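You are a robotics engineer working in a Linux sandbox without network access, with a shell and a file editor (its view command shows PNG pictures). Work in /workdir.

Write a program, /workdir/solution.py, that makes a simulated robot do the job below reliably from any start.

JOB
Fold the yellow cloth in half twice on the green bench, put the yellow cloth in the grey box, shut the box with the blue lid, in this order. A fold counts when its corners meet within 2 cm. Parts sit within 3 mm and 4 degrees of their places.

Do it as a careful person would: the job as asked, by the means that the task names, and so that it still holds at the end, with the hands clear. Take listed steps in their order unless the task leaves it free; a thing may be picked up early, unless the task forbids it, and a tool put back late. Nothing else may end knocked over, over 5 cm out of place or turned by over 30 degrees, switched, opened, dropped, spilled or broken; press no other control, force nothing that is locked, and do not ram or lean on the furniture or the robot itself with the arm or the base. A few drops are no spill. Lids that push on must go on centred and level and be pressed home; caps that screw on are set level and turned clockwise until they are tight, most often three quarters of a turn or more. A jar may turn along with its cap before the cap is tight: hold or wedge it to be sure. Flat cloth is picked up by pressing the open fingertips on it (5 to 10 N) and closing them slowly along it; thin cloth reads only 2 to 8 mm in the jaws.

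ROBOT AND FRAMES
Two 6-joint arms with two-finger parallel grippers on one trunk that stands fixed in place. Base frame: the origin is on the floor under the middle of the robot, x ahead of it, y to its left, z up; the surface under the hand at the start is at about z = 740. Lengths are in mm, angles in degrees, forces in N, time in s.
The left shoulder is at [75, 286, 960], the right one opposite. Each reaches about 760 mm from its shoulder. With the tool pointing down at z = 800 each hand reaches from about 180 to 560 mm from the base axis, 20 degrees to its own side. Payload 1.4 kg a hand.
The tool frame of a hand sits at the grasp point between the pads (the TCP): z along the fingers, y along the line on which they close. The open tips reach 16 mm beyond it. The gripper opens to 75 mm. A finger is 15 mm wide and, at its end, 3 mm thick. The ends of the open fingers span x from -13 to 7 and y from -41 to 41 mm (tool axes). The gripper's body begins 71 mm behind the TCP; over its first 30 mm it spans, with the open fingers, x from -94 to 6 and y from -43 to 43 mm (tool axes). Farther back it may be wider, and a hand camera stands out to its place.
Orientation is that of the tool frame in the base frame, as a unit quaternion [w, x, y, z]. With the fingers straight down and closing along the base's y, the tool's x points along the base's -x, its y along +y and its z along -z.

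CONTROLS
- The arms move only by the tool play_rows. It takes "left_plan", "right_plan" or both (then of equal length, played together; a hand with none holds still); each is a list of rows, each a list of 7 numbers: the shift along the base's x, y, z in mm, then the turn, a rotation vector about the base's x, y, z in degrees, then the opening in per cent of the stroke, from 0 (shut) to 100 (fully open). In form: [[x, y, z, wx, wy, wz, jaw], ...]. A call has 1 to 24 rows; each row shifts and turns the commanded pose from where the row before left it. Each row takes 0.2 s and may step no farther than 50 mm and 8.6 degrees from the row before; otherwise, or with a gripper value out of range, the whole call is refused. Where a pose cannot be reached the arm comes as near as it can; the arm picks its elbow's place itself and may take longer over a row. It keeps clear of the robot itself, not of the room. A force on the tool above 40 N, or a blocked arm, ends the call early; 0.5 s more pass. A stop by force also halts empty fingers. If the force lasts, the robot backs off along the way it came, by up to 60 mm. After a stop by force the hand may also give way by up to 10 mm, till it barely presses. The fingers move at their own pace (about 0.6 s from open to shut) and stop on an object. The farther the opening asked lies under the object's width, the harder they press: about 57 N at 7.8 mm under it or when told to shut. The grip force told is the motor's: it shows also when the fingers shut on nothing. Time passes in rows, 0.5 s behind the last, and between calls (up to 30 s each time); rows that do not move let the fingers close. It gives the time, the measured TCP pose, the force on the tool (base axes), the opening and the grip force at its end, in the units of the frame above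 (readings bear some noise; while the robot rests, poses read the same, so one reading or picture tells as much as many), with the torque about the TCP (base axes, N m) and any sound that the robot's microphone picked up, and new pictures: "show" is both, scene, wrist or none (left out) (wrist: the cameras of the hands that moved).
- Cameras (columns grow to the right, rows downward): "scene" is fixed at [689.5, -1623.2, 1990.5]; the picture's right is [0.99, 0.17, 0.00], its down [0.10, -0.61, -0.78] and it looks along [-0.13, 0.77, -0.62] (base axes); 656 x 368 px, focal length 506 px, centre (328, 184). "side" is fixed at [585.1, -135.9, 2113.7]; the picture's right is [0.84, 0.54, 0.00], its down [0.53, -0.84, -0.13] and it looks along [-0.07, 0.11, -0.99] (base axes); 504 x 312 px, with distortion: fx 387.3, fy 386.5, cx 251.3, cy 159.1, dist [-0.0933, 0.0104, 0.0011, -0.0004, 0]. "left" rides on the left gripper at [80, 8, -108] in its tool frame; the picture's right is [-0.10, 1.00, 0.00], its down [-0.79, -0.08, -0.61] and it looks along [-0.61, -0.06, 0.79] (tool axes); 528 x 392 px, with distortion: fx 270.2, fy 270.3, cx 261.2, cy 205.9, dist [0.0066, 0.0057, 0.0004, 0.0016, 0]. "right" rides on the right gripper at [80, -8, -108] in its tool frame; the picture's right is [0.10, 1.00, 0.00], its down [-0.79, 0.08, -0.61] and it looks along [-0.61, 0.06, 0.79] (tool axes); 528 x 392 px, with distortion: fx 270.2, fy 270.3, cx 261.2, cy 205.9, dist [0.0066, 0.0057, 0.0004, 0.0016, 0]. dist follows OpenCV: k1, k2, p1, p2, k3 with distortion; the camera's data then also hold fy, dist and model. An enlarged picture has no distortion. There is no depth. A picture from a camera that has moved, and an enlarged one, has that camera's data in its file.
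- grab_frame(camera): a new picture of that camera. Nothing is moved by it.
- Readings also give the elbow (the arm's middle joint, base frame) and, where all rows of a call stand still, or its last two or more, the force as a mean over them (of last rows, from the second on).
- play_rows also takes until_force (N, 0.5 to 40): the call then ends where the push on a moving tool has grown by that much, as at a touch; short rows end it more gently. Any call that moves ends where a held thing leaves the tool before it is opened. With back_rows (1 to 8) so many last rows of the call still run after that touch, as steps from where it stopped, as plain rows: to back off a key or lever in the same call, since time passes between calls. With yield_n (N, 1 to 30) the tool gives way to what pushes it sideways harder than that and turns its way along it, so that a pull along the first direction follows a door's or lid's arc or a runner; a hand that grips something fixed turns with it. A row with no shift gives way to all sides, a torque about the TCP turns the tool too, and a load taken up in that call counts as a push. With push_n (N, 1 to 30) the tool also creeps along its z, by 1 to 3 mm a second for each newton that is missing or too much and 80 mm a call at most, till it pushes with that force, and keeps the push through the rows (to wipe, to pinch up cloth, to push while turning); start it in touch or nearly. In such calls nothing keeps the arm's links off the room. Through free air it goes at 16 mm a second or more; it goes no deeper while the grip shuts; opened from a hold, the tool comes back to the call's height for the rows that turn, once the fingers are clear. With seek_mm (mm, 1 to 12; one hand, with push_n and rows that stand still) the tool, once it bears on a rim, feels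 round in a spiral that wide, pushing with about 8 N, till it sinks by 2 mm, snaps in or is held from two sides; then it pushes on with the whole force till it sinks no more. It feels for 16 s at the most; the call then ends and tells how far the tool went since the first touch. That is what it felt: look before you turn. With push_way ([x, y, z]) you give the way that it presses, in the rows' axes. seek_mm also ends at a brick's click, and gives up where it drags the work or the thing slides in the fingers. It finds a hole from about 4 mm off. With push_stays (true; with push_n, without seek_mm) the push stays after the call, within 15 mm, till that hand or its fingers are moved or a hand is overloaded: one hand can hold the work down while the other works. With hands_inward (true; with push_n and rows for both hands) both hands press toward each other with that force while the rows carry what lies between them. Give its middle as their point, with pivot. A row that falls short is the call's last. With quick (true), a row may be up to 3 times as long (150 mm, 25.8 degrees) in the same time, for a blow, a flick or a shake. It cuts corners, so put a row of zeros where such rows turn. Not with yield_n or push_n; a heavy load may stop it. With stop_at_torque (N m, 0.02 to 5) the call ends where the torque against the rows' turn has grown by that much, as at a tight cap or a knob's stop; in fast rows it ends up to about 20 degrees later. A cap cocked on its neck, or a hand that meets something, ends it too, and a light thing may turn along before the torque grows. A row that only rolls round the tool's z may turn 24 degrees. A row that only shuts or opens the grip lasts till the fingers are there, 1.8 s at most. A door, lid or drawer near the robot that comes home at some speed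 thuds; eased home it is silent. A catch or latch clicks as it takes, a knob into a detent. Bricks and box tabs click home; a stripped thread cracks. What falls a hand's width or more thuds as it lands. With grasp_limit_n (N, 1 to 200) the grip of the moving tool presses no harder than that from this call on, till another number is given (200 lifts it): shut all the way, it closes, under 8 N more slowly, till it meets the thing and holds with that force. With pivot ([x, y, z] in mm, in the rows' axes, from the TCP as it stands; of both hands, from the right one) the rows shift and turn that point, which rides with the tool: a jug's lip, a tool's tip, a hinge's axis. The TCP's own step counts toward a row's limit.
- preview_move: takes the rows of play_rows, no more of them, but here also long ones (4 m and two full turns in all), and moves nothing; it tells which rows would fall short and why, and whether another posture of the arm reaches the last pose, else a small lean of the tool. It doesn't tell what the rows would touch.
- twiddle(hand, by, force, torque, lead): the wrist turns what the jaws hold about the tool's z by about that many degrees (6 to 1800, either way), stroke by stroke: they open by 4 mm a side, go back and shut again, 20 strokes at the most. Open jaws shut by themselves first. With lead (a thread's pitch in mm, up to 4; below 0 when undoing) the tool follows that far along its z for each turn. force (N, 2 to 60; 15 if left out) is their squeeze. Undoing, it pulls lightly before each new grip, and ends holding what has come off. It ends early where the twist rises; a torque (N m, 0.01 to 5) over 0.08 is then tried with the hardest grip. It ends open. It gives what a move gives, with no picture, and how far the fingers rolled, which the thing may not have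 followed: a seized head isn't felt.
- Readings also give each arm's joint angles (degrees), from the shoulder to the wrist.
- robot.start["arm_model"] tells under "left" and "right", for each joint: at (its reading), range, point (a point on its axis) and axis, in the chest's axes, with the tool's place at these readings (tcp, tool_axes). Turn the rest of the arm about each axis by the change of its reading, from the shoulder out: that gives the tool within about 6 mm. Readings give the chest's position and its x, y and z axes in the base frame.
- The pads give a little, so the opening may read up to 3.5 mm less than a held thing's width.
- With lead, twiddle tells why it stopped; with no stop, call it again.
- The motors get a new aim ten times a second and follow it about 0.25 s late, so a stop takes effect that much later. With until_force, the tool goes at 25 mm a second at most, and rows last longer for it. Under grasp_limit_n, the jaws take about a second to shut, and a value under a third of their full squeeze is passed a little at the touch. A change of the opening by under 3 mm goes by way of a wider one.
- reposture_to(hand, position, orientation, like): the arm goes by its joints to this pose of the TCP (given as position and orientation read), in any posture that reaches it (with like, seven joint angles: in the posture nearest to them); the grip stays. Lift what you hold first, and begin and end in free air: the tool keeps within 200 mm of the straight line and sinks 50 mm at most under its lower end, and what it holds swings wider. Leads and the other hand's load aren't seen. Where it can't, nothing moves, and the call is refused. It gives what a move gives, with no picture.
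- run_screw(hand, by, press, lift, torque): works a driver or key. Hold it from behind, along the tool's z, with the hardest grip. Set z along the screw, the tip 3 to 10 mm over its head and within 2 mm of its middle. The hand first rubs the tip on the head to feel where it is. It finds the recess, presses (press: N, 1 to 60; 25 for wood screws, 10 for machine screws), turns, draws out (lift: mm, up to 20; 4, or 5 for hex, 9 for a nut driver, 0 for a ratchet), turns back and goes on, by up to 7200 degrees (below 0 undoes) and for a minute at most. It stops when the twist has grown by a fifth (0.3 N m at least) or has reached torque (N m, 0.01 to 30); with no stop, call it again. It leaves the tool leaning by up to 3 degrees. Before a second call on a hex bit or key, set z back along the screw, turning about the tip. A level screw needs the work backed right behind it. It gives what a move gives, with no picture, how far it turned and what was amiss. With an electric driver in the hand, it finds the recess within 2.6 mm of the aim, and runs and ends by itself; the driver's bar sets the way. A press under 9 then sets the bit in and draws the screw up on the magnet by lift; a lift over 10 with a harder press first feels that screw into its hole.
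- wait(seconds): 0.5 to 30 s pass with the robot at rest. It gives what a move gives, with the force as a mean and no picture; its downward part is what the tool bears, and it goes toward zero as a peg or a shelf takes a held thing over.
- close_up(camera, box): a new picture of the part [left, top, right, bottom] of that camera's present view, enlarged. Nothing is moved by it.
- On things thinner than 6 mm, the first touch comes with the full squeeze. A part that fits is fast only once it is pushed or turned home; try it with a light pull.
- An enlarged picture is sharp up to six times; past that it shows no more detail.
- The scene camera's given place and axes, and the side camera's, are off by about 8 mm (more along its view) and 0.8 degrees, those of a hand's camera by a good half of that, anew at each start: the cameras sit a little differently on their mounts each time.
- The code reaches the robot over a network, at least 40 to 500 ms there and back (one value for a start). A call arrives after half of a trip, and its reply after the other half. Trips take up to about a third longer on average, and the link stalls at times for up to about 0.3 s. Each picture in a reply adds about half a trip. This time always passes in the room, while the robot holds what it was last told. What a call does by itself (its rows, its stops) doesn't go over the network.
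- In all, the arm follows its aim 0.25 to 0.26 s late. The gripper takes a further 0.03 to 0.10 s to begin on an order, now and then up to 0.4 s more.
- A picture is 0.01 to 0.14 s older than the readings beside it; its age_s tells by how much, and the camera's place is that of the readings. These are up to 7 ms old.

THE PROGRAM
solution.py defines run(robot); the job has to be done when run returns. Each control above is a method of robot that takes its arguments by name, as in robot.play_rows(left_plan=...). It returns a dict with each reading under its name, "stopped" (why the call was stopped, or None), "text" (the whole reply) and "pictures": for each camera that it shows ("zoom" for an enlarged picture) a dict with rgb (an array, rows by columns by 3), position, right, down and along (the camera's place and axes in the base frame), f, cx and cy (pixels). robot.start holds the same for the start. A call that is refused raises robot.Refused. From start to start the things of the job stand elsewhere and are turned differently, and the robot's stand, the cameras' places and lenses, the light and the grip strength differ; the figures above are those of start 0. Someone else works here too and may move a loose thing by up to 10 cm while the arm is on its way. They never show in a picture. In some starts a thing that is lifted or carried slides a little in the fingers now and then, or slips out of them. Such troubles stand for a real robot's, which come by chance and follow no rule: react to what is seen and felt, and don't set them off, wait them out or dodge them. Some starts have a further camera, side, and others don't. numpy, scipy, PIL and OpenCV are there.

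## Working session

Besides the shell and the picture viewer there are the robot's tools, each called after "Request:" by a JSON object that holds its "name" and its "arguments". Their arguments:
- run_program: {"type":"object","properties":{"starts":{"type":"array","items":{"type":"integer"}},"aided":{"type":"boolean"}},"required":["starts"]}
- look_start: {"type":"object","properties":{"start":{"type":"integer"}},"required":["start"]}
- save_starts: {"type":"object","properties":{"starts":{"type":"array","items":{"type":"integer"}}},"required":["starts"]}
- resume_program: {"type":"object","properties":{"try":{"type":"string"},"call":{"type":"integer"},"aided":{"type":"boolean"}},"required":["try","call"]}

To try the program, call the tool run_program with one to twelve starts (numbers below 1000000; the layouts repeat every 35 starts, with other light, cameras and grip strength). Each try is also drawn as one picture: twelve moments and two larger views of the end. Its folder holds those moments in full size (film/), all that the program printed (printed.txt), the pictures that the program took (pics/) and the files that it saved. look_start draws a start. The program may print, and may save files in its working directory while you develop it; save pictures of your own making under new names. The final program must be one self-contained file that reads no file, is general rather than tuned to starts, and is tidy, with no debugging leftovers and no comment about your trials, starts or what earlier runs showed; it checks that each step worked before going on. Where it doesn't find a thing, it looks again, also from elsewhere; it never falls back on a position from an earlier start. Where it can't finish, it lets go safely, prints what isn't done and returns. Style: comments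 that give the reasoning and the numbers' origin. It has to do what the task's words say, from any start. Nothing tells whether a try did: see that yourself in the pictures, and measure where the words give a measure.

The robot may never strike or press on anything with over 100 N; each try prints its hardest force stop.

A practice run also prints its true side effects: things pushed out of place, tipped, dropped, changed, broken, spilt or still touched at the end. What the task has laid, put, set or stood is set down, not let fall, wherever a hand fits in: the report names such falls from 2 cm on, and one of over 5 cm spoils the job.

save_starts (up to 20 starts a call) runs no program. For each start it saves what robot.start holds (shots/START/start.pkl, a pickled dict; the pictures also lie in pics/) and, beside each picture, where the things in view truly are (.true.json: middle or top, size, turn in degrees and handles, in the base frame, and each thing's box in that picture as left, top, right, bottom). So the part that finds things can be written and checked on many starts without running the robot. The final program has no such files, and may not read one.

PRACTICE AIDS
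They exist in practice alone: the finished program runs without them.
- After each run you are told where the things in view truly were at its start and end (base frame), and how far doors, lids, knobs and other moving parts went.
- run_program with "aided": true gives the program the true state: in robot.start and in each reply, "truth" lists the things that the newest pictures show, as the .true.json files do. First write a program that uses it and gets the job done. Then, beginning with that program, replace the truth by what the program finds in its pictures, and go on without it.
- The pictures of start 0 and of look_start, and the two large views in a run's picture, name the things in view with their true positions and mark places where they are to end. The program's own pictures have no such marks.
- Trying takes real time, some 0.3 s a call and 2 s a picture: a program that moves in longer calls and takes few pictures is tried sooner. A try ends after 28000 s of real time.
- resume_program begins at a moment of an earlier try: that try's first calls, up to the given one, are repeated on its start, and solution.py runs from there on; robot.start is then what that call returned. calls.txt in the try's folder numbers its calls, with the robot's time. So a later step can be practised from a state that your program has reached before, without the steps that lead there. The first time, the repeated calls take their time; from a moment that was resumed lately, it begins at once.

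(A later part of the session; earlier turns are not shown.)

View /workdir/dev/m.png

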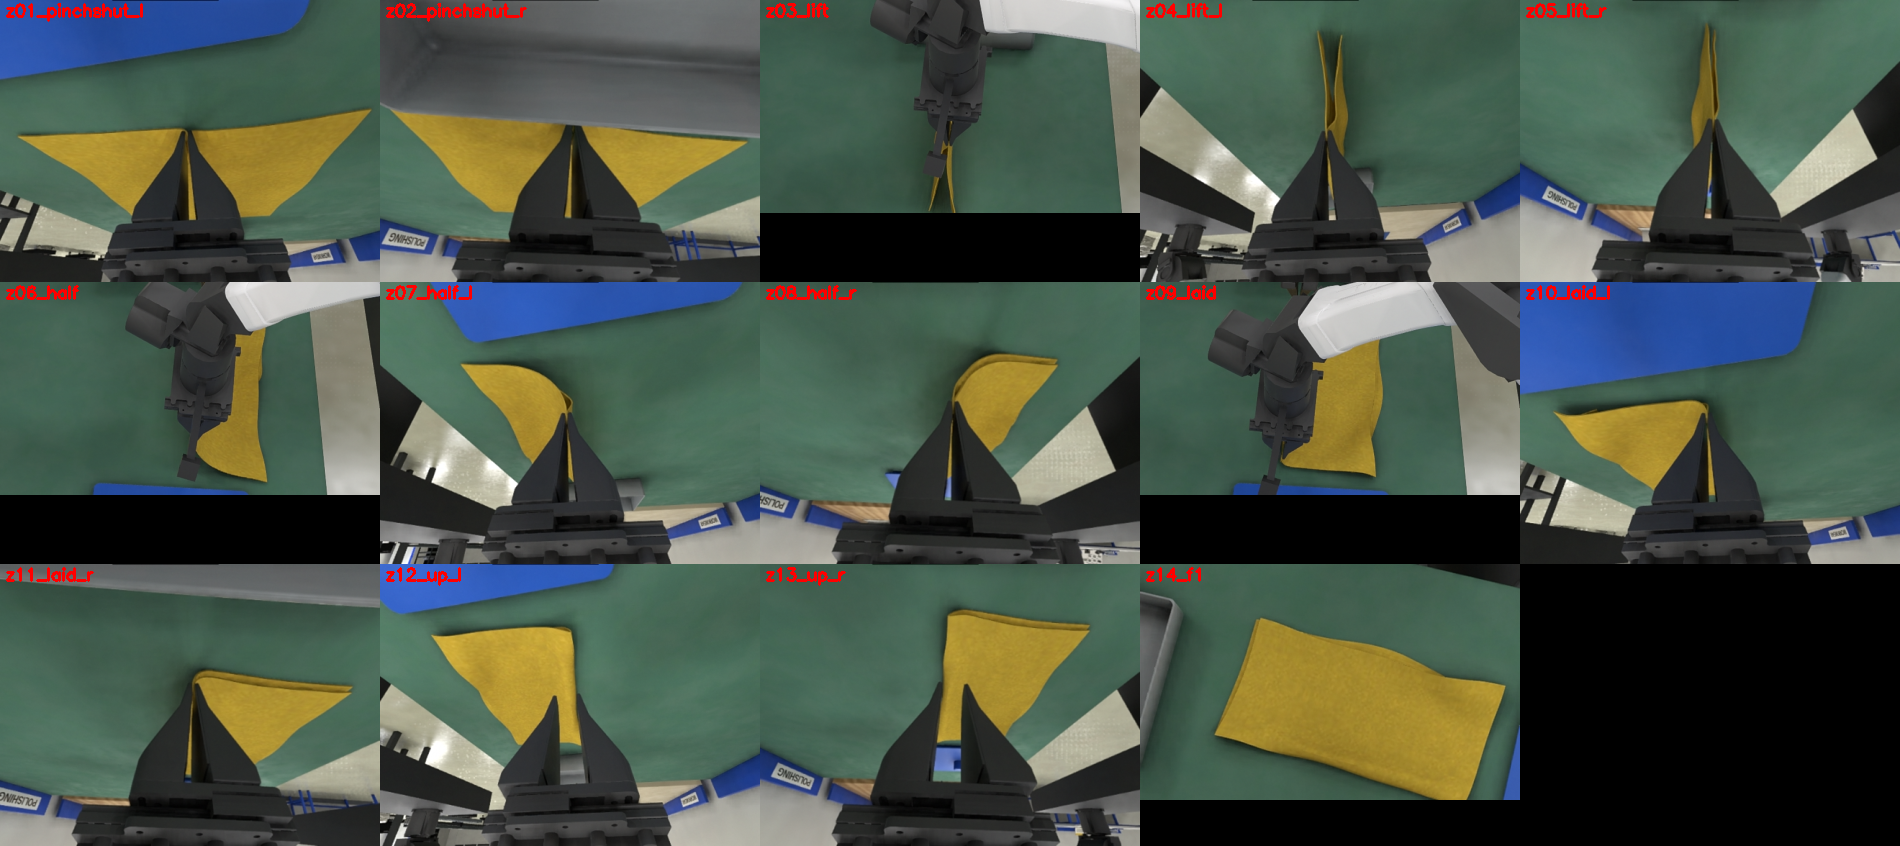

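```bash
cd /workdir; ls; ls dev runs; cat dev/core.py
```

```text
__pycache__
dev
pics
runs
shots
solution.py
start0
dev:
all_left.png
all_right.png
all_scene.png
all_side.png
an_cal.py
cams.py
core.py
dbg.py
e1.py
e2.py
e3.py
e4.py
e_cal.py
ex.py
f1a.py
kin.py
lib0.py
list.py
m.png
mk.sh
mkr.sh
mont.py
res.sh
t_cal.py
tips.py

runs:
003_start0
004_start1
004_start12
005_start1
006_start1
007_start1
008_start1
009_start1
import cv2
import numpy as np
from scipy import ndimage
from scipy.spatial.transform import Rotation

UP = np.array([0.0, 0.0, 1.0])
DOWN = np.diag([-1.0, 1.0, -1.0])
JOINTS = [0, 1, 3, 4, 5, 6]
STROKE = 75.0
TIP = np.array([4.0, 0.0, 16.0])
APEX = np.array([7.0, 38.5, 14.0])
STIFFNESS = np.array([80.0, 80.0, 80.0, 10.0, 10.0, 10.0])
EDGE_TERMS = 5


class Trouble(Exception):
    """A step did not work."""


def turn(degrees):
    return cv2.Rodrigues(np.radians(np.asarray(degrees, float)))[0]


def turn_vector(matrix):
    return np.degrees(Rotation.from_matrix(matrix).as_rotvec())


def unit(v):
    return np.asarray(v, float) / np.linalg.norm(v)


def heading(degrees):
    return np.array([np.cos(np.radians(degrees)), np.sin(np.radians(degrees)), 0.0])


def bearing(v):
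    return np.degrees(np.arctan2(v[1], v[0]))


def wrap(degrees, period=360.0):
    return (degrees + period / 2) % period - period / 2


def hand_axes(yaw=0.0, tilt=0.0, lean=0.0):
    return turn([0, 0, yaw]) @ turn([lean, 0, 0]) @ turn([0, -tilt, 0]) @ DOWN


def fit(blocks, mean, sigma, scales, first=None):
    x = np.array(mean if first is None else first, float)
    weight = 1.0 / np.asarray(sigma, float) ** 2
    for scale in scales:
        normal, slope = np.diag(weight), weight * (x - mean)
        for function, index in blocks:
            part = x[index]
            miss = function(part)
            if len(miss) == 0:
                continue
            jac = np.array([function(part + 1e-3 * e) - miss for e in np.eye(len(part))]).T / 1e-3
            trust = 1.0 / (1.0 + (miss / scale) ** 2)
            normal[np.ix_(index, index)] += jac.T @ (jac * trust[:, None])
            slope[index] += jac.T @ (trust * miss)
        x -= np.linalg.solve(normal, slope)
    return x


class Arm:
    def __init__(self, name, start):
        self.name = name
        self.side = 1 if name == "left" else -1
        model, chest = start["arm_model"][name], np.array(start["chest position"])
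        self.zero = np.array(model["at"])[JOINTS]
        self.limits = np.array(model["range"])[JOINTS]
        self.points = np.array(model["point"])[JOINTS] + chest
        self.axes = np.array([unit(a) for a in np.array(model["axis"])[JOINTS]])
        self.tool = (np.array(model["tcp"]) + chest,
                     Rotation.from_matrix(np.array(model["tool_axes"]).T).as_matrix())
        self.base = self.points[0]
        self.errors = ERROR_MEAN.copy()
        self.read(start)
        self.command = self.chain(self.angles)[:2]
        self.jaw = self.width
        place, axes = camera_pose(start["pictures"][name])
        self.mount = (self.command[1].T @ (place - self.command[0]), self.command[1].T @ axes)

    def read(self, reply):
        self.angles = np.array(reply[self.name + "_joint angles"])[JOINTS]
        self.width = reply[self.name + "_gripper_width"]
        self.force = np.array(reply.get(self.name + "_mean force", reply[self.name + "_ft_force"]))

    def chain(self, angles):
        rot, shift, points, axes = np.eye(3), np.zeros(3), [], []
        for point, axis, angle in zip(self.points, self.axes, angles - self.zero):
            points.append(rot @ point + shift)
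            axes.append(rot @ axis)
            rot = rot @ turn(axis * angle)
            shift = points[-1] - rot @ point
        return rot @ self.tool[0] + shift, rot @ self.tool[1], np.array(points), np.array(axes)

    def moments(self, angles):
        place, rot, points, axes = self.chain(angles)
        masses = [(2, points[2], 9.0), (3, points[3], 8.0), (6, place + rot @ [-40, 0, -120], 12.0)]
        return np.array([sum(np.cross(at - points[j], -UP * newtons) @ axes[j] / 1000
                             for link, at, newtons in masses if link > j) for j in (1, 2, 3)])

    def slack(self, angles, errors=None, moments=None):
        errors = self.errors if errors is None else errors
        moments = self.moments(angles) if moments is None else moments
        return errors[:6] + np.r_[0, errors[6:9] * moments, 0, 0]

    def pose(self):
        place, rot = self.chain(self.angles + self.slack(self.angles))[:2]
        return place + self.errors[15:], rot

    def tip(self):
        place, rot = self.pose()
        return place + rot @ TIP

    def lens(self, errors=None):
        errors = self.errors if errors is None else errors
        return self.mount[0] + self.mount[1] @ errors[9:12], self.mount[1] @ turn(errors[12:15])

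    def camera(self, angles, errors=None, moments=None, play=0.0):
        errors = self.errors if errors is None else errors
        place, rot = self.chain(angles + self.slack(angles, errors, moments) + play)[:2]
        offset, axes = self.lens(errors)
        return place + errors[15:] + rot @ offset, rot @ axes

    def solve(self, place, rot, margin=0.0):
        place = place - self.errors[15:]
        swing = bearing(place - self.base)
        angles = np.array([swing * self.axes[0][2], 30.0, 100.0, 40.0, 90.0, 0.0])
        roll = wrap(bearing(-rot[:, 0]) - swing) if abs(rot[2, 0]) < 0.9 else 0.0
        angles[5] = np.clip(roll * self.chain(angles)[3][5][2], -115, 115)
        low, high = self.limits[:, 0] + margin, self.limits[:, 1] - margin
        for _ in range(40):
            at, now, points, axes = self.chain(angles)
            miss = np.r_[place - at, 3 * turn_vector(rot @ now.T)]
            if np.linalg.norm(miss) < 0.05:
                return angles
            jac = np.c_[np.radians(np.cross(axes, at - points)), 3 * axes].T
            step = np.linalg.solve(jac.T @ jac + 0.01 * np.eye(6), jac.T @ miss)
            angles = np.clip(angles + step / max(1.0, np.abs(step).max() / 20), low, high)
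        return None

    def reaches(self, tip, rot, margin=6.0):
        angles = self.solve(tip - rot @ TIP, rot, margin)
        return angles is not None and angles[2] > 30

    def order(self, tip, rot, push=None):
        angles = self.solve(tip - rot @ TIP, rot)
        if angles is None:
            raise Trouble(f"the {self.name} hand cannot reach {np.round(tip)}")
        points, axes = self.chain(angles)[2:]
        angles = angles - self.slack(angles)
        if push is not None:
            angles = angles + np.degrees(np.cross(axes, tip - points) @ push / 1000 / STIFFNESS)
        return self.chain(angles)[:2]


def camera_pose(picture):
    axes = np.c_[picture["right"], picture["down"], picture["along"]]
    return np.array(picture["position"], float), Rotation.from_matrix(axes).as_matrix()


class View:
    def __init__(self, picture, arm=None):
        self.rgb = picture["rgb"]
        self.arm = arm
        self.angles = None if arm is None else arm.angles.copy()
        self.place, self.axes = camera_pose(picture) if arm is None else arm.camera(arm.angles)
        self.focal = picture["f"]
        self.matrix = np.array([[picture["f"], 0, picture["cx"] - 0.5],
                                [0, picture.get("fy", picture["f"]), picture["cy"] - 0.5], [0, 0, 1]])
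        self.dist = np.array(picture.get("dist", np.zeros(5)), float)
        hsv = cv2.cvtColor(cv2.GaussianBlur(self.rgb, (0, 0), 0.7), cv2.COLOR_RGB2HSV).astype(int)
        hue, sat, val = 2 * hsv[..., 0], hsv[..., 1], hsv[..., 2]
        self.yellow = (hue > 32) & (hue < 70) & (sat > 145) & (val > 50)
        self.green = (hue > 100) & (hue < 190) & (sat > 45) & (val > 25)
        self.blue = (hue > 205) & (hue < 250) & (sat > 80) & (val > 40)

    def rays(self, pixels):
        if len(pixels) == 0:
            return np.zeros((0, 3))
        flat = cv2.undistortPoints(np.array(pixels, float).reshape(-1, 1, 2), self.matrix, self.dist)
        return np.c_[flat.reshape(-1, 2), np.ones(len(pixels))]

    def on_level(self, pixels, z):
        rays = self.rays(pixels) @ self.axes.T
        return self.place + rays * ((z - self.place[2]) / np.minimum(rays[:, 2:], -1e-3))

    def pixels(self, points):
        local = (np.asarray(points, float).reshape(-1, 3) - self.place) @ self.axes
        flat = local[:, :2] / np.maximum(local[:, 2:], 1e-6)
        ahead = (local[:, 2] > 1) & (np.abs(flat).max(axis=1) < 1.5)
        x, y = np.where(ahead[:, None], flat, 0.0).T
        k1, k2, p1, p2, k3 = self.dist
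        r2 = x * x + y * y
        radial = 1 + r2 * (k1 + r2 * (k2 + r2 * k3))
        bent = np.c_[x * radial + 2 * p1 * x * y + p2 * (r2 + 2 * x * x),
                     y * radial + p1 * (r2 + 2 * y * y) + 2 * p2 * x * y]
        return np.where(ahead[:, None], bent * np.diag(self.matrix)[:2] + self.matrix[:2, 2], -1e4)

    def at(self, image, pixels, order=0):
        pixels = np.asarray(pixels)
        return ndimage.map_coordinates(image, [pixels[..., 1], pixels[..., 0]], order=order)

    def border(self, mask, outside, shade, every=5):
        """Sub-pixel points where the mask meets the outside mask."""
        labels, _ = ndimage.label(mask)
        mask = mask & (np.bincount(labels.ravel())[labels] > 300)
        contours = cv2.findContours(mask.astype(np.uint8), cv2.RETR_EXTERNAL, cv2.CHAIN_APPROX_NONE)[0]
        if not contours:
            return np.zeros((0, 2))
        pixels = np.vstack([c[::every, 0] for c in contours])
        pixels = pixels[((pixels > 6) & (pixels < np.array(mask.shape[::-1]) - 7)).all(axis=1)]
        slope = np.dstack(np.gradient(cv2.GaussianBlur(mask.astype(np.float32), (0, 0), 2))[::-1])
        out = -slope[pixels[:, 1], pixels[:, 0]]
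        out /= np.linalg.norm(out, axis=1, keepdims=True) + 1e-9
        keep = self.at(outside, pixels + 5 * out) & self.at(outside, pixels + 3 * out)
        pixels, out = pixels[keep], out[keep]
        steps = np.arange(-4, 4.01, 0.25)
        profile = self.at(shade, pixels[:, None] + steps[:, None] * out[:, None], 1)
        high, low = profile[:, :4].mean(axis=1), profile[:, -4:].mean(axis=1)
        share = np.clip((profile - low[:, None]) / (high - low + 1e-6)[:, None], 0, 1)
        return pixels + out * (0.25 * share.sum(axis=1) - 4.125)[:, None]

    def yellowness(self):
        return self.rgb.astype(np.float32) @ np.float32([1.0, 0.3, -0.8])

    def cloth_border(self, every=5):
        return self.border(self.yellow, self.green, self.yellowness(), every)


def finger_apexes(view):
    """Pixels of the two finger ends, each only where cloth lies behind it."""
    arm, found = view.arm, {}
    shade = view.yellowness()
    for sign in (1, -1):
        local = (APEX * [1, sign, 1] - arm.mount[0]) @ arm.mount[1]
        u, v = np.round(view.matrix @ local / local[2])[:2].astype(int)
        left, top = u - 40, v - 35
        patch, cloth = shade[top:v + 35, left:u + 40], view.yellow[top:v + 35, left:u + 40]
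        if cloth.mean() < 0.3:
            continue
        bright, dark = np.median(patch[cloth]), np.percentile(patch, 2)
        fine = cv2.resize(patch, None, fx=4, fy=4, interpolation=cv2.INTER_LINEAR)
        labels, _ = ndimage.label(fine < (bright + dark) / 2)
        lowest = labels[-1][labels[-1] > 0]
        if len(lowest) == 0:
            continue
        rows, columns = np.nonzero(labels == np.bincount(lowest).argmax())
        end = rows < rows.min() + 8
        apex = np.array([left + (columns[end].mean() + 0.5) / 4 - 0.5, top + rows.min() / 4 - 0.5])
        around = np.linspace(np.pi, 2 * np.pi, 9)
        if rows.min() > 8 and np.ptp(columns[end]) < 40 and view.at(
                view.yellow, apex + 6 * np.c_[np.cos(around), np.sin(around)]).all():
            found[sign] = apex
    return found


def outline_miss(points, corners, bows):
    nearest, miss, normals = np.full(len(points), 1e9), np.zeros(len(points)), np.zeros((len(points), 2))
    for k in range(4):
        edge = corners[(k + 1) % 4] - corners[k]
        length = np.linalg.norm(edge)
        normal = np.array([edge[1], -edge[0]]) / length
        along = (points - corners[k]) @ edge / length ** 2
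        within = np.clip(along, 0, 1)
        off = (points - corners[k]) @ normal - np.sin(np.pi * np.outer(within, 1 + np.arange(EDGE_TERMS))) @ bows[k]
        distance = np.hypot(off, (along - within) * length)
        closer = distance < nearest
        nearest[closer], miss[closer], normals[closer] = distance[closer], np.copysign(distance, off)[closer], normal
    return miss, normals


SAG = np.array([0.04, 0.06, 0.45])
ERROR_MEAN = np.r_[np.zeros(6), SAG, np.zeros(9)]
ERROR_SIGMA = np.r_[1.5, 1.5, 1.5, 3, 3, 3, 0.03, 0.04, 0.2, 4, 4, 8, 0.5, 0.5, 0.5, 15, 15, 15]
PLAY = np.array([0.2, 0.15, 0.15, 0.25, 0.25, 0.3])


def calibrate(arms, views, corners, bench, bench_sigma=3.0):
    shape = 9 + 4 * EDGE_TERMS
    mean = [np.r_[corners[:, :2].ravel(), bench, np.zeros(4 * EDGE_TERMS)]]
    sigma = [np.r_[np.full(8, 50.0), bench_sigma, np.tile(10.0 / (1 + np.arange(EDGE_TERMS)), 4)]]
    own, blocks, edges = {}, [], []
    for arm in arms:
        own[arm] = sum(map(len, mean)) + np.arange(len(ERROR_MEAN))
        mean.append(ERROR_MEAN)
        sigma.append(ERROR_SIGMA)

    def edge_block(view, rays, moments):
        cameras = {}

        def miss(x):
            key = x[shape:].tobytes()
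            if key not in cameras:
                cameras[key] = view.arm.camera(view.angles, x[shape:-6], moments, x[-6:])
            place, axes = cameras[key]
            ways = rays @ axes.T
            depth = (x[8] + 1.5 - place[2]) / np.minimum(ways[:, 2], -0.05)
            off, normals = outline_miss(place[:2] + ways[:, :2] * depth[:, None],
                                        x[:8].reshape(4, 2), x[9:shape].reshape(4, -1))
            slant = np.abs(ways[:, 2]) / np.hypot(ways[:, 2], (ways[:, :2] * normals).sum(axis=1))
            return off * slant * view.focal / depth / 0.7
        return miss

    def apex_block(view, sign, ray):
        def miss(x):
            offset, axes = view.arm.lens(x)
            local = (APEX * [1, sign, 1] - offset) @ axes
            return (local[:2] / local[2] - ray[:2]) * view.focal / 0.7
        return miss

    def square(x):
        sides = np.linalg.norm(x.reshape(4, 2) - np.roll(x.reshape(4, 2), 1, axis=0), axis=1)
        return np.r_[(sides - sides.mean()) / 4, (np.linalg.norm(x[:2] - x[4:6]) - np.linalg.norm(x[2:4] - x[6:])) / 10]

    def anchor_block(arm):
        angles = np.mean([view.angles for view in views if view.arm is arm], axis=0)
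        read, moments = arm.chain(angles)[0], arm.moments(angles)
        return lambda x: (arm.chain(angles + arm.slack(angles, x, moments))[0] + x[15:] - read) / 4

    blocks += [(square, np.arange(8))] + [(anchor_block(arm), own[arm]) for arm in arms]
    for view in views:
        play = sum(map(len, mean)) + np.arange(6)
        mean.append(np.zeros(6))
        sigma.append(PLAY)
        pixels = view.cloth_border()
        near = np.linalg.norm(view.on_level(pixels, bench) - corners.mean(axis=0), axis=1) < 300
        edges.append((edge_block(view, view.rays(pixels[near]), view.arm.moments(view.angles)),
                      np.r_[np.arange(shape), own[view.arm], play]))
        blocks += [(apex_block(view, sign, view.rays([pixel])[0]), own[view.arm])
                   for sign, pixel in finger_apexes(view).items()]
    x = fit(edges + blocks, np.concatenate(mean), np.concatenate(sigma), [60, 40, 25, 15, 10, 6, 4, 3, 2, 2, 2, 2])
    for arm in arms:
        arm.errors = x[own[arm]]
    misses = [np.percentile(np.abs(f(x[i])), 75) * 0.7 if len(f(x[i])) else 0.0 for f, i in edges]
    play = np.abs([x[i[-6:]] / PLAY for _, i in edges]).max()
    return np.c_[x[:8].reshape(4, 2), np.full(4, x[8])], x[8], x[9:shape].reshape(4, -1), misses, play, len(blocks) - 3


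class Rig:
    def __init__(self, robot):
        self.robot = robot
        self.left, self.right = self.arms = [Arm(name, robot.start) for name in ("left", "right")]
        self.bench = 740.0
        self.reply = robot.start

    def play(self, commands, jaws=None, **options):
        """commands: arm -> list of commanded poses, one for each row."""
        count = len(next(iter(commands.values())))
        for first in range(0, count, 24):
            plans = {}
            for arm, poses in commands.items():
                rows = []
                for k in range(first, min(first + 24, count)):
                    arm.jaw = arm.jaw if jaws is None else jaws[k]
                    step = np.r_[poses[k][0] - arm.command[0], turn_vector(poses[k][1] @ arm.command[1].T)]
                    rows.append([*np.round(step, 4).tolist(), float(np.clip(100 * arm.jaw / STROKE, 0, 100))])
                    arm.command = poses[k]
                plans[arm.name + "_plan"] = rows
            self.reply = self.robot.play_rows(**plans, **options)
            for arm in self.arms:
                arm.read(self.reply)
            if self.reply["stopped"] or "out of reach" in self.reply["text"]:
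                print("stopped", self.reply["stopped"], [k for k in self.reply["text"].split("\n") if "out of reach" in k])
                for arm in commands:
                    arm.command = arm.chain(arm.angles)[:2]
                return False
        return True

    def follow(self, tracks, speed, jaw=None, **options):
        """tracks: arm -> commanded poses to pass through; speed in mm/s."""
        tracks = {arm: [arm.command] + list(track) for arm, track in tracks.items()}
        cost = np.max([[max(np.linalg.norm(b[0] - a[0]) / (0.2 * speed),
                            np.linalg.norm(turn_vector(b[1] @ a[1].T)) / min(8.0, 0.1 * speed), 1e-6)
                        for a, b in zip(track, track[1:])] for track in tracks.values()], axis=0)
        marks = np.r_[0, np.cumsum(cost)]
        pace = np.ones(int(np.ceil(marks[-1])) + 1)
        pace[0] = pace[-1] = 0.5
        where = np.interp(np.cumsum(pace) / pace.sum() * marks[-1], marks, np.arange(len(marks)))
        commands = {arm: [between(track[min(int(w), len(cost) - 1)], track[min(int(w) + 1, len(cost))],
                                  w - min(int(w), len(cost) - 1)) for w in where]
                    for arm, track in tracks.items()}
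        return self.play(commands, None if jaw is None else [jaw] * len(where), **options)

    def move(self, paths, speed=100.0, push=None, **options):
        """paths: arm -> (tip, axes) or a list of them."""
        paths = {arm: path if isinstance(path, list) else [path] for arm, path in paths.items()}
        return self.follow({arm: [arm.order(*pose, push) for pose in path] for arm, path in paths.items()}, speed, **options)

    def travel(self, goals, speed=220.0, **options):
        tracks = {}
        for arm, (tip, rot) in goals.items():
            goal = arm.solve(tip - rot @ TIP, rot)
            if goal is None:
                raise Trouble(f"the {arm.name} hand cannot reach {np.round(tip)}")
            goal = goal - arm.slack(goal)
            tracks[arm] = [arm.chain(arm.angles + t * (goal - arm.angles))[:2] for t in np.linspace(0, 1, 9)[1:]]
        return self.follow(tracks, speed, **options)

    def hold(self, arms, jaws, **options):
        return self.play({arm: [arm.command] * len(jaws) for arm in arms}, jaws, **options)

    def look(self, arm):
        return View(self.robot.grab_frame(camera=arm.name)["pictures"][arm.name], arm)


def between(a, b, t):
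    return a[0] + t * (b[0] - a[0]), turn(t * turn_vector(b[1] @ a[1].T)) @ a[1]


def viewpoint(arm, target, distance, yaw, tilt=0.0, lean=0.0, ahead=22.0):
    """A pose from which the hand camera sees the target, `ahead` degrees off the tool's z."""
    for extra in range(0, 45, 5):
        rot = turn(np.cross(heading(bearing(target - arm.base)), UP) * extra) @ hand_axes(yaw, tilt, lean)
        sight = rot @ [-np.sin(np.radians(ahead)), 0, np.cos(np.radians(ahead))]
        tip = target - distance * sight + rot @ (TIP - arm.mount[0])
        if arm.reaches(tip, rot):
            return tip, rot
    return None


def find_cloth(views, bench):
    """Rough corners, anticlockwise, from a vote of all views on a 5 mm grid over the bench."""
    grid = np.stack(np.meshgrid(np.arange(150, 900, 5.0), np.arange(-600, 600, 5.0), [bench], indexing="ij"), -1)
    votes = 0
    for view in views:
        pixels = view.pixels(grid)
        votes = votes + view.at(view.yellow, pixels).astype(int) - view.at(view.green, pixels)
    labels, count = ndimage.label(ndimage.binary_opening(votes.reshape(grid.shape[:2]) > 0, iterations=2))
    if count == 0:
        return None
    cells = grid[labels == 1 + np.bincount(labels.ravel())[1:].argmax()][:, 0, :2]
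    corners = cv2.boxPoints(cv2.minAreaRect(cells.astype(np.float32))).astype(float)
    corners = corners[np.argsort([bearing(c) for c in corners - corners.mean(axis=0)])]
    return np.c_[corners, np.full(4, bench)]


# (forward, outward, distance, yaw, tilt, lean, ahead)
CALIBRATION_VIEWS = [(0, 120, 380, -10, 0, 0, 18), (0, 60, 330, -95, 0, 0, 20), (60, 130, 260, 45, -10, 0, 15),
                     (40, 90, 230, -25, 20, 0, 31), (-90, 160, 260, -50, 0, 0, 15)]


def survey(rig):
    views = [View(picture) for picture in rig.robot.start["pictures"].values()]
    middle = find_cloth(views, rig.bench).mean(axis=0)
    seen = []
    for forward, outward, distance, yaw, tilt, lean, ahead in CALIBRATION_VIEWS:
        goals = {arm: viewpoint(arm, middle + [forward, arm.side * outward, 0], distance, arm.side * yaw, tilt, arm.side * lean, ahead)
                 for arm in rig.arms}
        goals = {arm: goal for arm, goal in goals.items() if goal is not None}
        rig.travel(goals, jaw=STROKE)
        seen += [rig.look(arm) for arm in goals]
    out = calibrate(rig.arms, seen, find_cloth(views + seen, rig.bench), rig.bench)
    rig.bench = out[1]
    return out
```

```bash
cd /workdir; for f in dev/dbg.py dev/ex.py dev/f1a.py dev/e4.py dev/mk.sh dev/mkr.sh dev/res.sh dev/mont.py; do echo "#### $f"; cat $f; done; cat runs/009_start1/log.txt; tail -30 runs/009_start1/calls.txt | cut -c1-200
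```

```text
#### dev/dbg.py

import pickle, builtins, time
np.set_printoptions(precision=1,suppress=True,linewidth=200)
_LOG=open('log.txt','w'); _N=[0]
def print(*a): builtins.print(*a,file=_LOG,flush=True)
def thing(r,name):
    for t in r.get('truth',[]):
        if t['name']==name: return t
def zoom(rig,cam,P,mm,tag=''):
    p=rig.robot.start['pictures'][cam] if not hasattr(rig,'fixed') else rig.fixed[cam]
    c=View(p).pixels(P)[0]; r=mm*p['f']/np.linalg.norm(np.array(P)-p['position']); h,w=p['rgb'].shape[:2]
    rr=rig.robot.close_up(camera=cam,box=[int(max(0,c[0]-r)),int(max(0,c[1]-r*.6)),int(min(w,c[0]+r)),int(min(h,c[1]+r*.6))])
    keep(rr['pictures']['zoom']['rgb'],tag)
    t=thing(rr,'yellow cloth')
    if t: print(tag,'cloth',t.get('corners'),t.get('top_z'))
    return rr
def keep(rgb,tag):
    _N[0]+=1; cv2.imwrite(f'z{_N[0]:02d}_{tag}.png',rgb[...,::-1])
def snap(rig,arm,tag):
    v=rig.look(arm); keep(v.rgb,tag+'_'+arm.name[0]); return v
def show(rig,tag,arms=None,goal=None):
    for a in arms or rig.arms:
        g=''
        if goal: 
            G=goal[a][-1] if isinstance(goal[a],list) else goal[a]
            g=('err',a.tip()-G[0],turn_vector(a.pose()[1]@G[1].T))
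        print(tag,a.name[0],rig.reply['time_s'],a.tip(),*g,'F',a.force,'w',a.width)
def dump(rig,name,**kw):
    pickle.dump(dict(arms=rig.arms,bench=rig.bench,**kw),open(name,'wb'))
def dump(rig,name,**kw):
    pickle.dump(dict(errors=[a.errors for a in rig.arms],bench=rig.bench,**kw),open(name,'wb'))
def trace(rig):
    orig=rig.robot.play_rows
    def f(**kw):
        r=orig(**kw)
        extra=[l for l in r['text'].split('\n') if not any(k in l for k in ('_position','_orientation','_ft_','_gripper_w','_finger_f','_joint ang','_elbow','chest ','joints allow','time_s','mean force'))]
        for a in rig.arms:
            if a.name+'_plan' in kw:
                p,Rm=a.chain(np.array(r[a.name+'_joint angles'])[JOINTS])[:2]
                print('   call',a.name[0],r['time_s'],len(kw[a.name+'_plan']),p,'dev',p-a.command[0],turn_vector(Rm@a.command[1].T),np.array(r[a.name+'_joint angles'])[JOINTS],extra if extra else '')
        return r
    rig.robot.play_rows=f
class Counter:
    def __init__(s,robot): s._r=robot; s.n=0
    def __getattr__(s,k):
        v=getattr(s._r,k)
        if callable(v) and k!='Refused':
            def f(**kw):
                s.n+=1; return v(**kw)
            return f
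        return v
def checkpoint(rig,name,**kw):
    rig.hold(rig.arms[:1],[rig.arms[0].jaw])
    st={k:v for k,v in rig.start0.items()}; st['pictures']={c:{k:(v if k!='rgb' else np.zeros_like(v)) for k,v in p.items()} for c,p in st['pictures'].items()}
    pickle.dump(dict(start=st,arms=[(a.errors,a.command,a.jaw) for a in rig.arms],bench=rig.bench,n=rig.robot.n,kw=kw),open(name+'.ck','wb'))
    print('CHECKPOINT',name,'call',rig.robot.n)
def begin(robot):
    rig=Rig(Counter(robot)); rig.start0=robot.start; rig.fixed=robot.start['pictures']; return rig
def resume(robot):
    import base64,zlib,types
    d=pickle.loads(zlib.decompress(base64.b64decode(CK)))
    rig=Rig(types.SimpleNamespace(start=d['start'])); rig.robot=Counter(robot); rig.robot.n=d['n']; rig.bench=d['bench']; rig.reply=robot.start
    rig.start0=d['start']; rig.fixed=d['start']['pictures']
    for a,(e,c,j) in zip(rig.arms,d['arms']): a.errors,a.command,a.jaw=e,c,j; a.read(robot.start)
    return rig,d['kw']
#### dev/ex.py
def pinch(rig,G,w=30,force=7,tag='pinch',n=8,hover=70,pics=True):
    up=lambda dz:{a:(g[0]+dz*UP,g[1]) for a,g in G.items()}
    if hover: rig.travel(up(hover),jaw=w)
    rig.move(up(6),60,jaw=w)
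    rig.move(up(0),50,push=-force*UP); show(rig,tag+' press',list(G),G)
    if pics>1:
        for a in G: snap(rig,a,tag+'press')
    rig.hold(list(G),list(np.linspace(w,0,n+1)[1:])+[0,0]); show(rig,tag+' shut',list(G),G)
    if pics:
        for a in G: snap(rig,a,tag+'shut')
    rig.move(up(0),80)
def park(rig):
    rig.travel({a:(np.array([300,a.side*330,950.]),hand_axes()) for a in rig.arms})
#### dev/f1a.py
def fold(rig,C,bows,inset=5,w=40,pull=8,tilt=20):
    L,R=rig.arms; c=C.mean(0)
    ml,mr=(C[2]+C[3])/2,(C[0]+C[1])/2; u=unit(ml-mr); yaw=bearing(u)-90; fw=heading(yaw)
    mid=np.sin(np.pi*.5*(1+np.arange(5)))
    ml=ml+u*(bows[2]@mid); mr=mr-u*(bows[0]@mid)
    G={L:(ml-inset*u+UP,hand_axes(yaw-90,tilt)),R:(mr+inset*u+UP,hand_axes(yaw+90,tilt))}
    pinch(rig,G,w)
    end=np.array([0,30,0.]); way=fw; Ln=150-w/2
    at=lambda d,z,e=end:{a:(g[0]+e+d*way+z*UP+a.side*u*pull/2,g[1]) for a,g in G.items()}
    P=[at(0,z,0) for z in (15,80,Ln+15)]
    rig.move({a:[p[a] for p in P] for a in G},70); show(rig,'lift'); zoom(rig,'scene',c+[0,0,60],260,'lift')
    for a in G: snap(rig,a,'lift')
    rig.move(at(-Ln-30,Ln+15),70)
    P=[at(-Ln-5,Ln-8),at(-Ln*.5,Ln*.5)]
    rig.move({a:[p[a] for p in P] for a in G},50); zoom(rig,'scene',c+end-Ln/2*way,260,'half')
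    for a in G: snap(rig,a,'half')
    P=[at(0,12)]
    rig.move({a:[p[a] for p in P] for a in G},50); show(rig,'laid',list(G),P[-1]); zoom(rig,'scene',c+end-Ln/2*way,260,'laid')
    for a in G: snap(rig,a,'laid')
    rig.hold(list(G),[5,10,16,16])
    rig.move(at(15,100),70)
    for a in G: snap(rig,a,'up')
    park(rig); zoom(rig,'side',c-70*fw,220,'f1')
    checkpoint(rig,'f1',C=C,bows=bows)
#### dev/e4.py
def run(robot):
    rig=begin(robot); L,R=rig.arms
    C,bench,bows,miss,play,nap=survey(rig)
    park(rig); checkpoint(rig,'cal',C=C,bows=bows)
    fold(rig,C,bows)
#### dev/mk.sh
cd /workdir; cat dev/core.py dev/dbg.py "$@" > solution.py; python3 -m py_compile solution.py; date
#### dev/mkr.sh
cd /workdir; ck=$1; shift; python3 -c "
import base64,zlib,sys
print('CK=',base64.b64encode(zlib.compress(open('$ck','rb').read())))" > dev/_ck.py; cat dev/core.py dev/dbg.py dev/_ck.py "$@" > solution.py; python3 -m py_compile solution.py; date
#### dev/res.sh
cd /workdir; date; d=$(ls -dt runs/*_start$1 | head -1); cat $d/log.txt; python3 dev/mont.py ${2:-6} ${3:-320} $d/z*.png
#### dev/mont.py
import sys,cv2,numpy as np,os
def mont(files,out,cols=3,w=528):
    ims=[]
    for f in files:
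        im=cv2.imread(f) if isinstance(f,str) else f
        h=int(round(im.shape[0]*w/im.shape[1]))
        im=cv2.resize(im,(w,h),interpolation=cv2.INTER_AREA if w<im.shape[1] else cv2.INTER_CUBIC)
        if isinstance(f,str): cv2.putText(im,os.path.basename(f)[:-4],(5,16),0,0.55,(0,0,255),2)
        ims.append(im)
    rows=[]
    for r in range(0,len(ims),cols):
        rr=ims[r:r+cols]; H=max(i.shape[0] for i in rr)
        rr=[np.pad(i,((0,H-i.shape[0]),(0,0),(0,0))) for i in rr]
        row=np.hstack(rr); rows.append(np.pad(row,((0,0),(0,cols*w-row.shape[1]),(0,0))))
    cv2.imwrite(out,np.vstack(rows))
if __name__=='__main__':
    mont(sys.argv[3:],'/workdir/dev/m.png',int(sys.argv[1]),int(sys.argv[2]))
CHECKPOINT cal call 17
pinch press l 33.3 [478.4  72.7 740.5] err [-3.   2.2  0. ] [0.6 0.7 0.2] F [-4.9  1.5  7.3] w 40.0
pinch press r 33.3 [ 466.4 -225.6  740.8] err [-2.1 -3.3  0.4] [-0.5  0.4 -0.2] F [-2.3 -0.2  9.1] w 39.6
pinch shut l 37.0 [480.5  72.  740.6] err [-0.9  1.5  0.1] [0.5 0.2 0.3] F [0.5 0.  7.4] w 2.0
pinch shut r 37.0 [ 474.  -224.1  741.8] err [ 5.5 -1.7  1.3] [-0.4 -1.2  0. ] F [-0.6 -0.6  6.7] w 2.2
lift l 41.8 [479.8  72.8 879.4] F [ 1.5 -2.4 -0.2] w 2.0
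lift r 41.8 [ 469.1 -226.1  881.5] F [-1.2  0.  -1. ] w 2.2
lift cloth [[455.0, -217.0, 746.0], [477.0, -223.0, 744.0], [499.0, 78.0, 747.0], [462.0, 84.0, 743.0]] 894.0
half cloth [[402.0, -193.0, 806.0], [417.0, 105.0, 793.0], [310.0, 119.0, 741.0], [304.0, -183.0, 741.0]] 820.0
laid l 52.4 [480.2 103.4 754.4] err [-1.3 -1.1  1.9] [ 0.  -0.1  0.1] F [-4.   0.5  1.1] w 2.0
laid r 52.4 [ 470.2 -196.3  755.1] err [1.8 0.  2.7] [ 0.1 -0.3  0.2] F [-1.2  0.2  1.1] w 2.2
laid cloth [[469.0, -196.0, 754.0], [479.0, 107.0, 754.0], [352.0, 117.0, 744.0], [340.0, -186.0, 741.0]] 768.0
f1 cloth [[486.0, -195.0, 751.0], [499.0, 103.0, 754.0], [351.0, 117.0, 747.0], [340.0, -186.0, 741.0]] 760.0
CHECKPOINT f1 call 44
15 17.4 s grab_frame
16 25.5 s play_rows
17 26.3 s play_rows
18 29.6 s play_rows
19 31.6 s play_rows
20 33.3 s play_rows
21 37.0 s play_rows
22 37.1 s grab_frame
23 37.4 s grab_frame
24 38.7 s play_rows
25 41.8 s play_rows
26 41.9 s close_up
27 42.1 s grab_frame
28 42.3 s grab_frame
29 45.7 s play_rows
30 49.1 s play_rows
31 49.3 s close_up
32 49.5 s grab_frame
33 49.7 s grab_frame
34 52.4 s play_rows
35 52.6 s close_up
36 52.8 s grab_frame
37 53.0 s grab_frame
38 55.1 s play_rows
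39 57.4 s play_rows
40 57.5 s grab_frame
41 57.7 s grab_frame
42 61.1 s play_rows
43 61.3 s close_up
44 62.2 s play_rows
```

```bash
cd /workdir; ls runs/009_start1 runs/009_start1/film; bash dev/res.sh 1 5 380 >/dev/null; cat shots/1/pics/*scene*.true.json | head -80
```

```text
runs/009_start1:
cal.ck
calls.txt
f1.ck
film
film.png
log.txt
pics
printed.txt
solution.py
z01_pinchshut_l.png
z02_pinchshut_r.png
z03_lift.png
z04_lift_l.png
z05_lift_r.png
z06_half.png
z07_half_l.png
z08_half_r.png
z09_laid.png
z10_laid_l.png
z11_laid_r.png
z12_up_l.png
z13_up_r.png
z14_f1.png

runs/009_start1/film:
00_0s.png
01_7s.png
02_12s.png
03_17s.png
04_26s.png
05_32s.png
06_37s.png
07_42s.png
08_49s.png
09_55s.png
10_61s.png
11_62s.png
{"time_s": 0.0, "things": [{"name": "yellow cloth", "centre": [479.0, -72.0, 741.0], "corners": [[619.0, -229.0, 741.0], [632.0, 73.0, 741.0], [329.0, 91.0, 742.0], [317.0, -211.0, 741.0]], "top_z": 742.0, "box": [304, 124, 405, 201]}, {"name": "green bench", "top": [599.0, -50.0, 740.0], "size": [1180.0, 718.0], "yaw": -90.0}, {"name": "box", "top": [450.0, -370.0, 744.0], "size": [194.0, 194.0], "yaw": -90.0}, {"name": "blue lid", "centre": [436.0, 246.0, 758.0], "size": [204.0, 204.0, 35.0], "yaw": 1.0, "tilt": 0, "foot_top_z": [740.0, 775.0], "box": [327, 210, 405, 278]}, {"name": "grey box", "centre": [450.0, -370.0, 762.0], "size": [200.0, 200.0, 45.0], "yaw": -90.0, "tilt": 0, "foot_top_z": [740.0, 785.0], "box": [339, 74, 396, 120]}]}
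```

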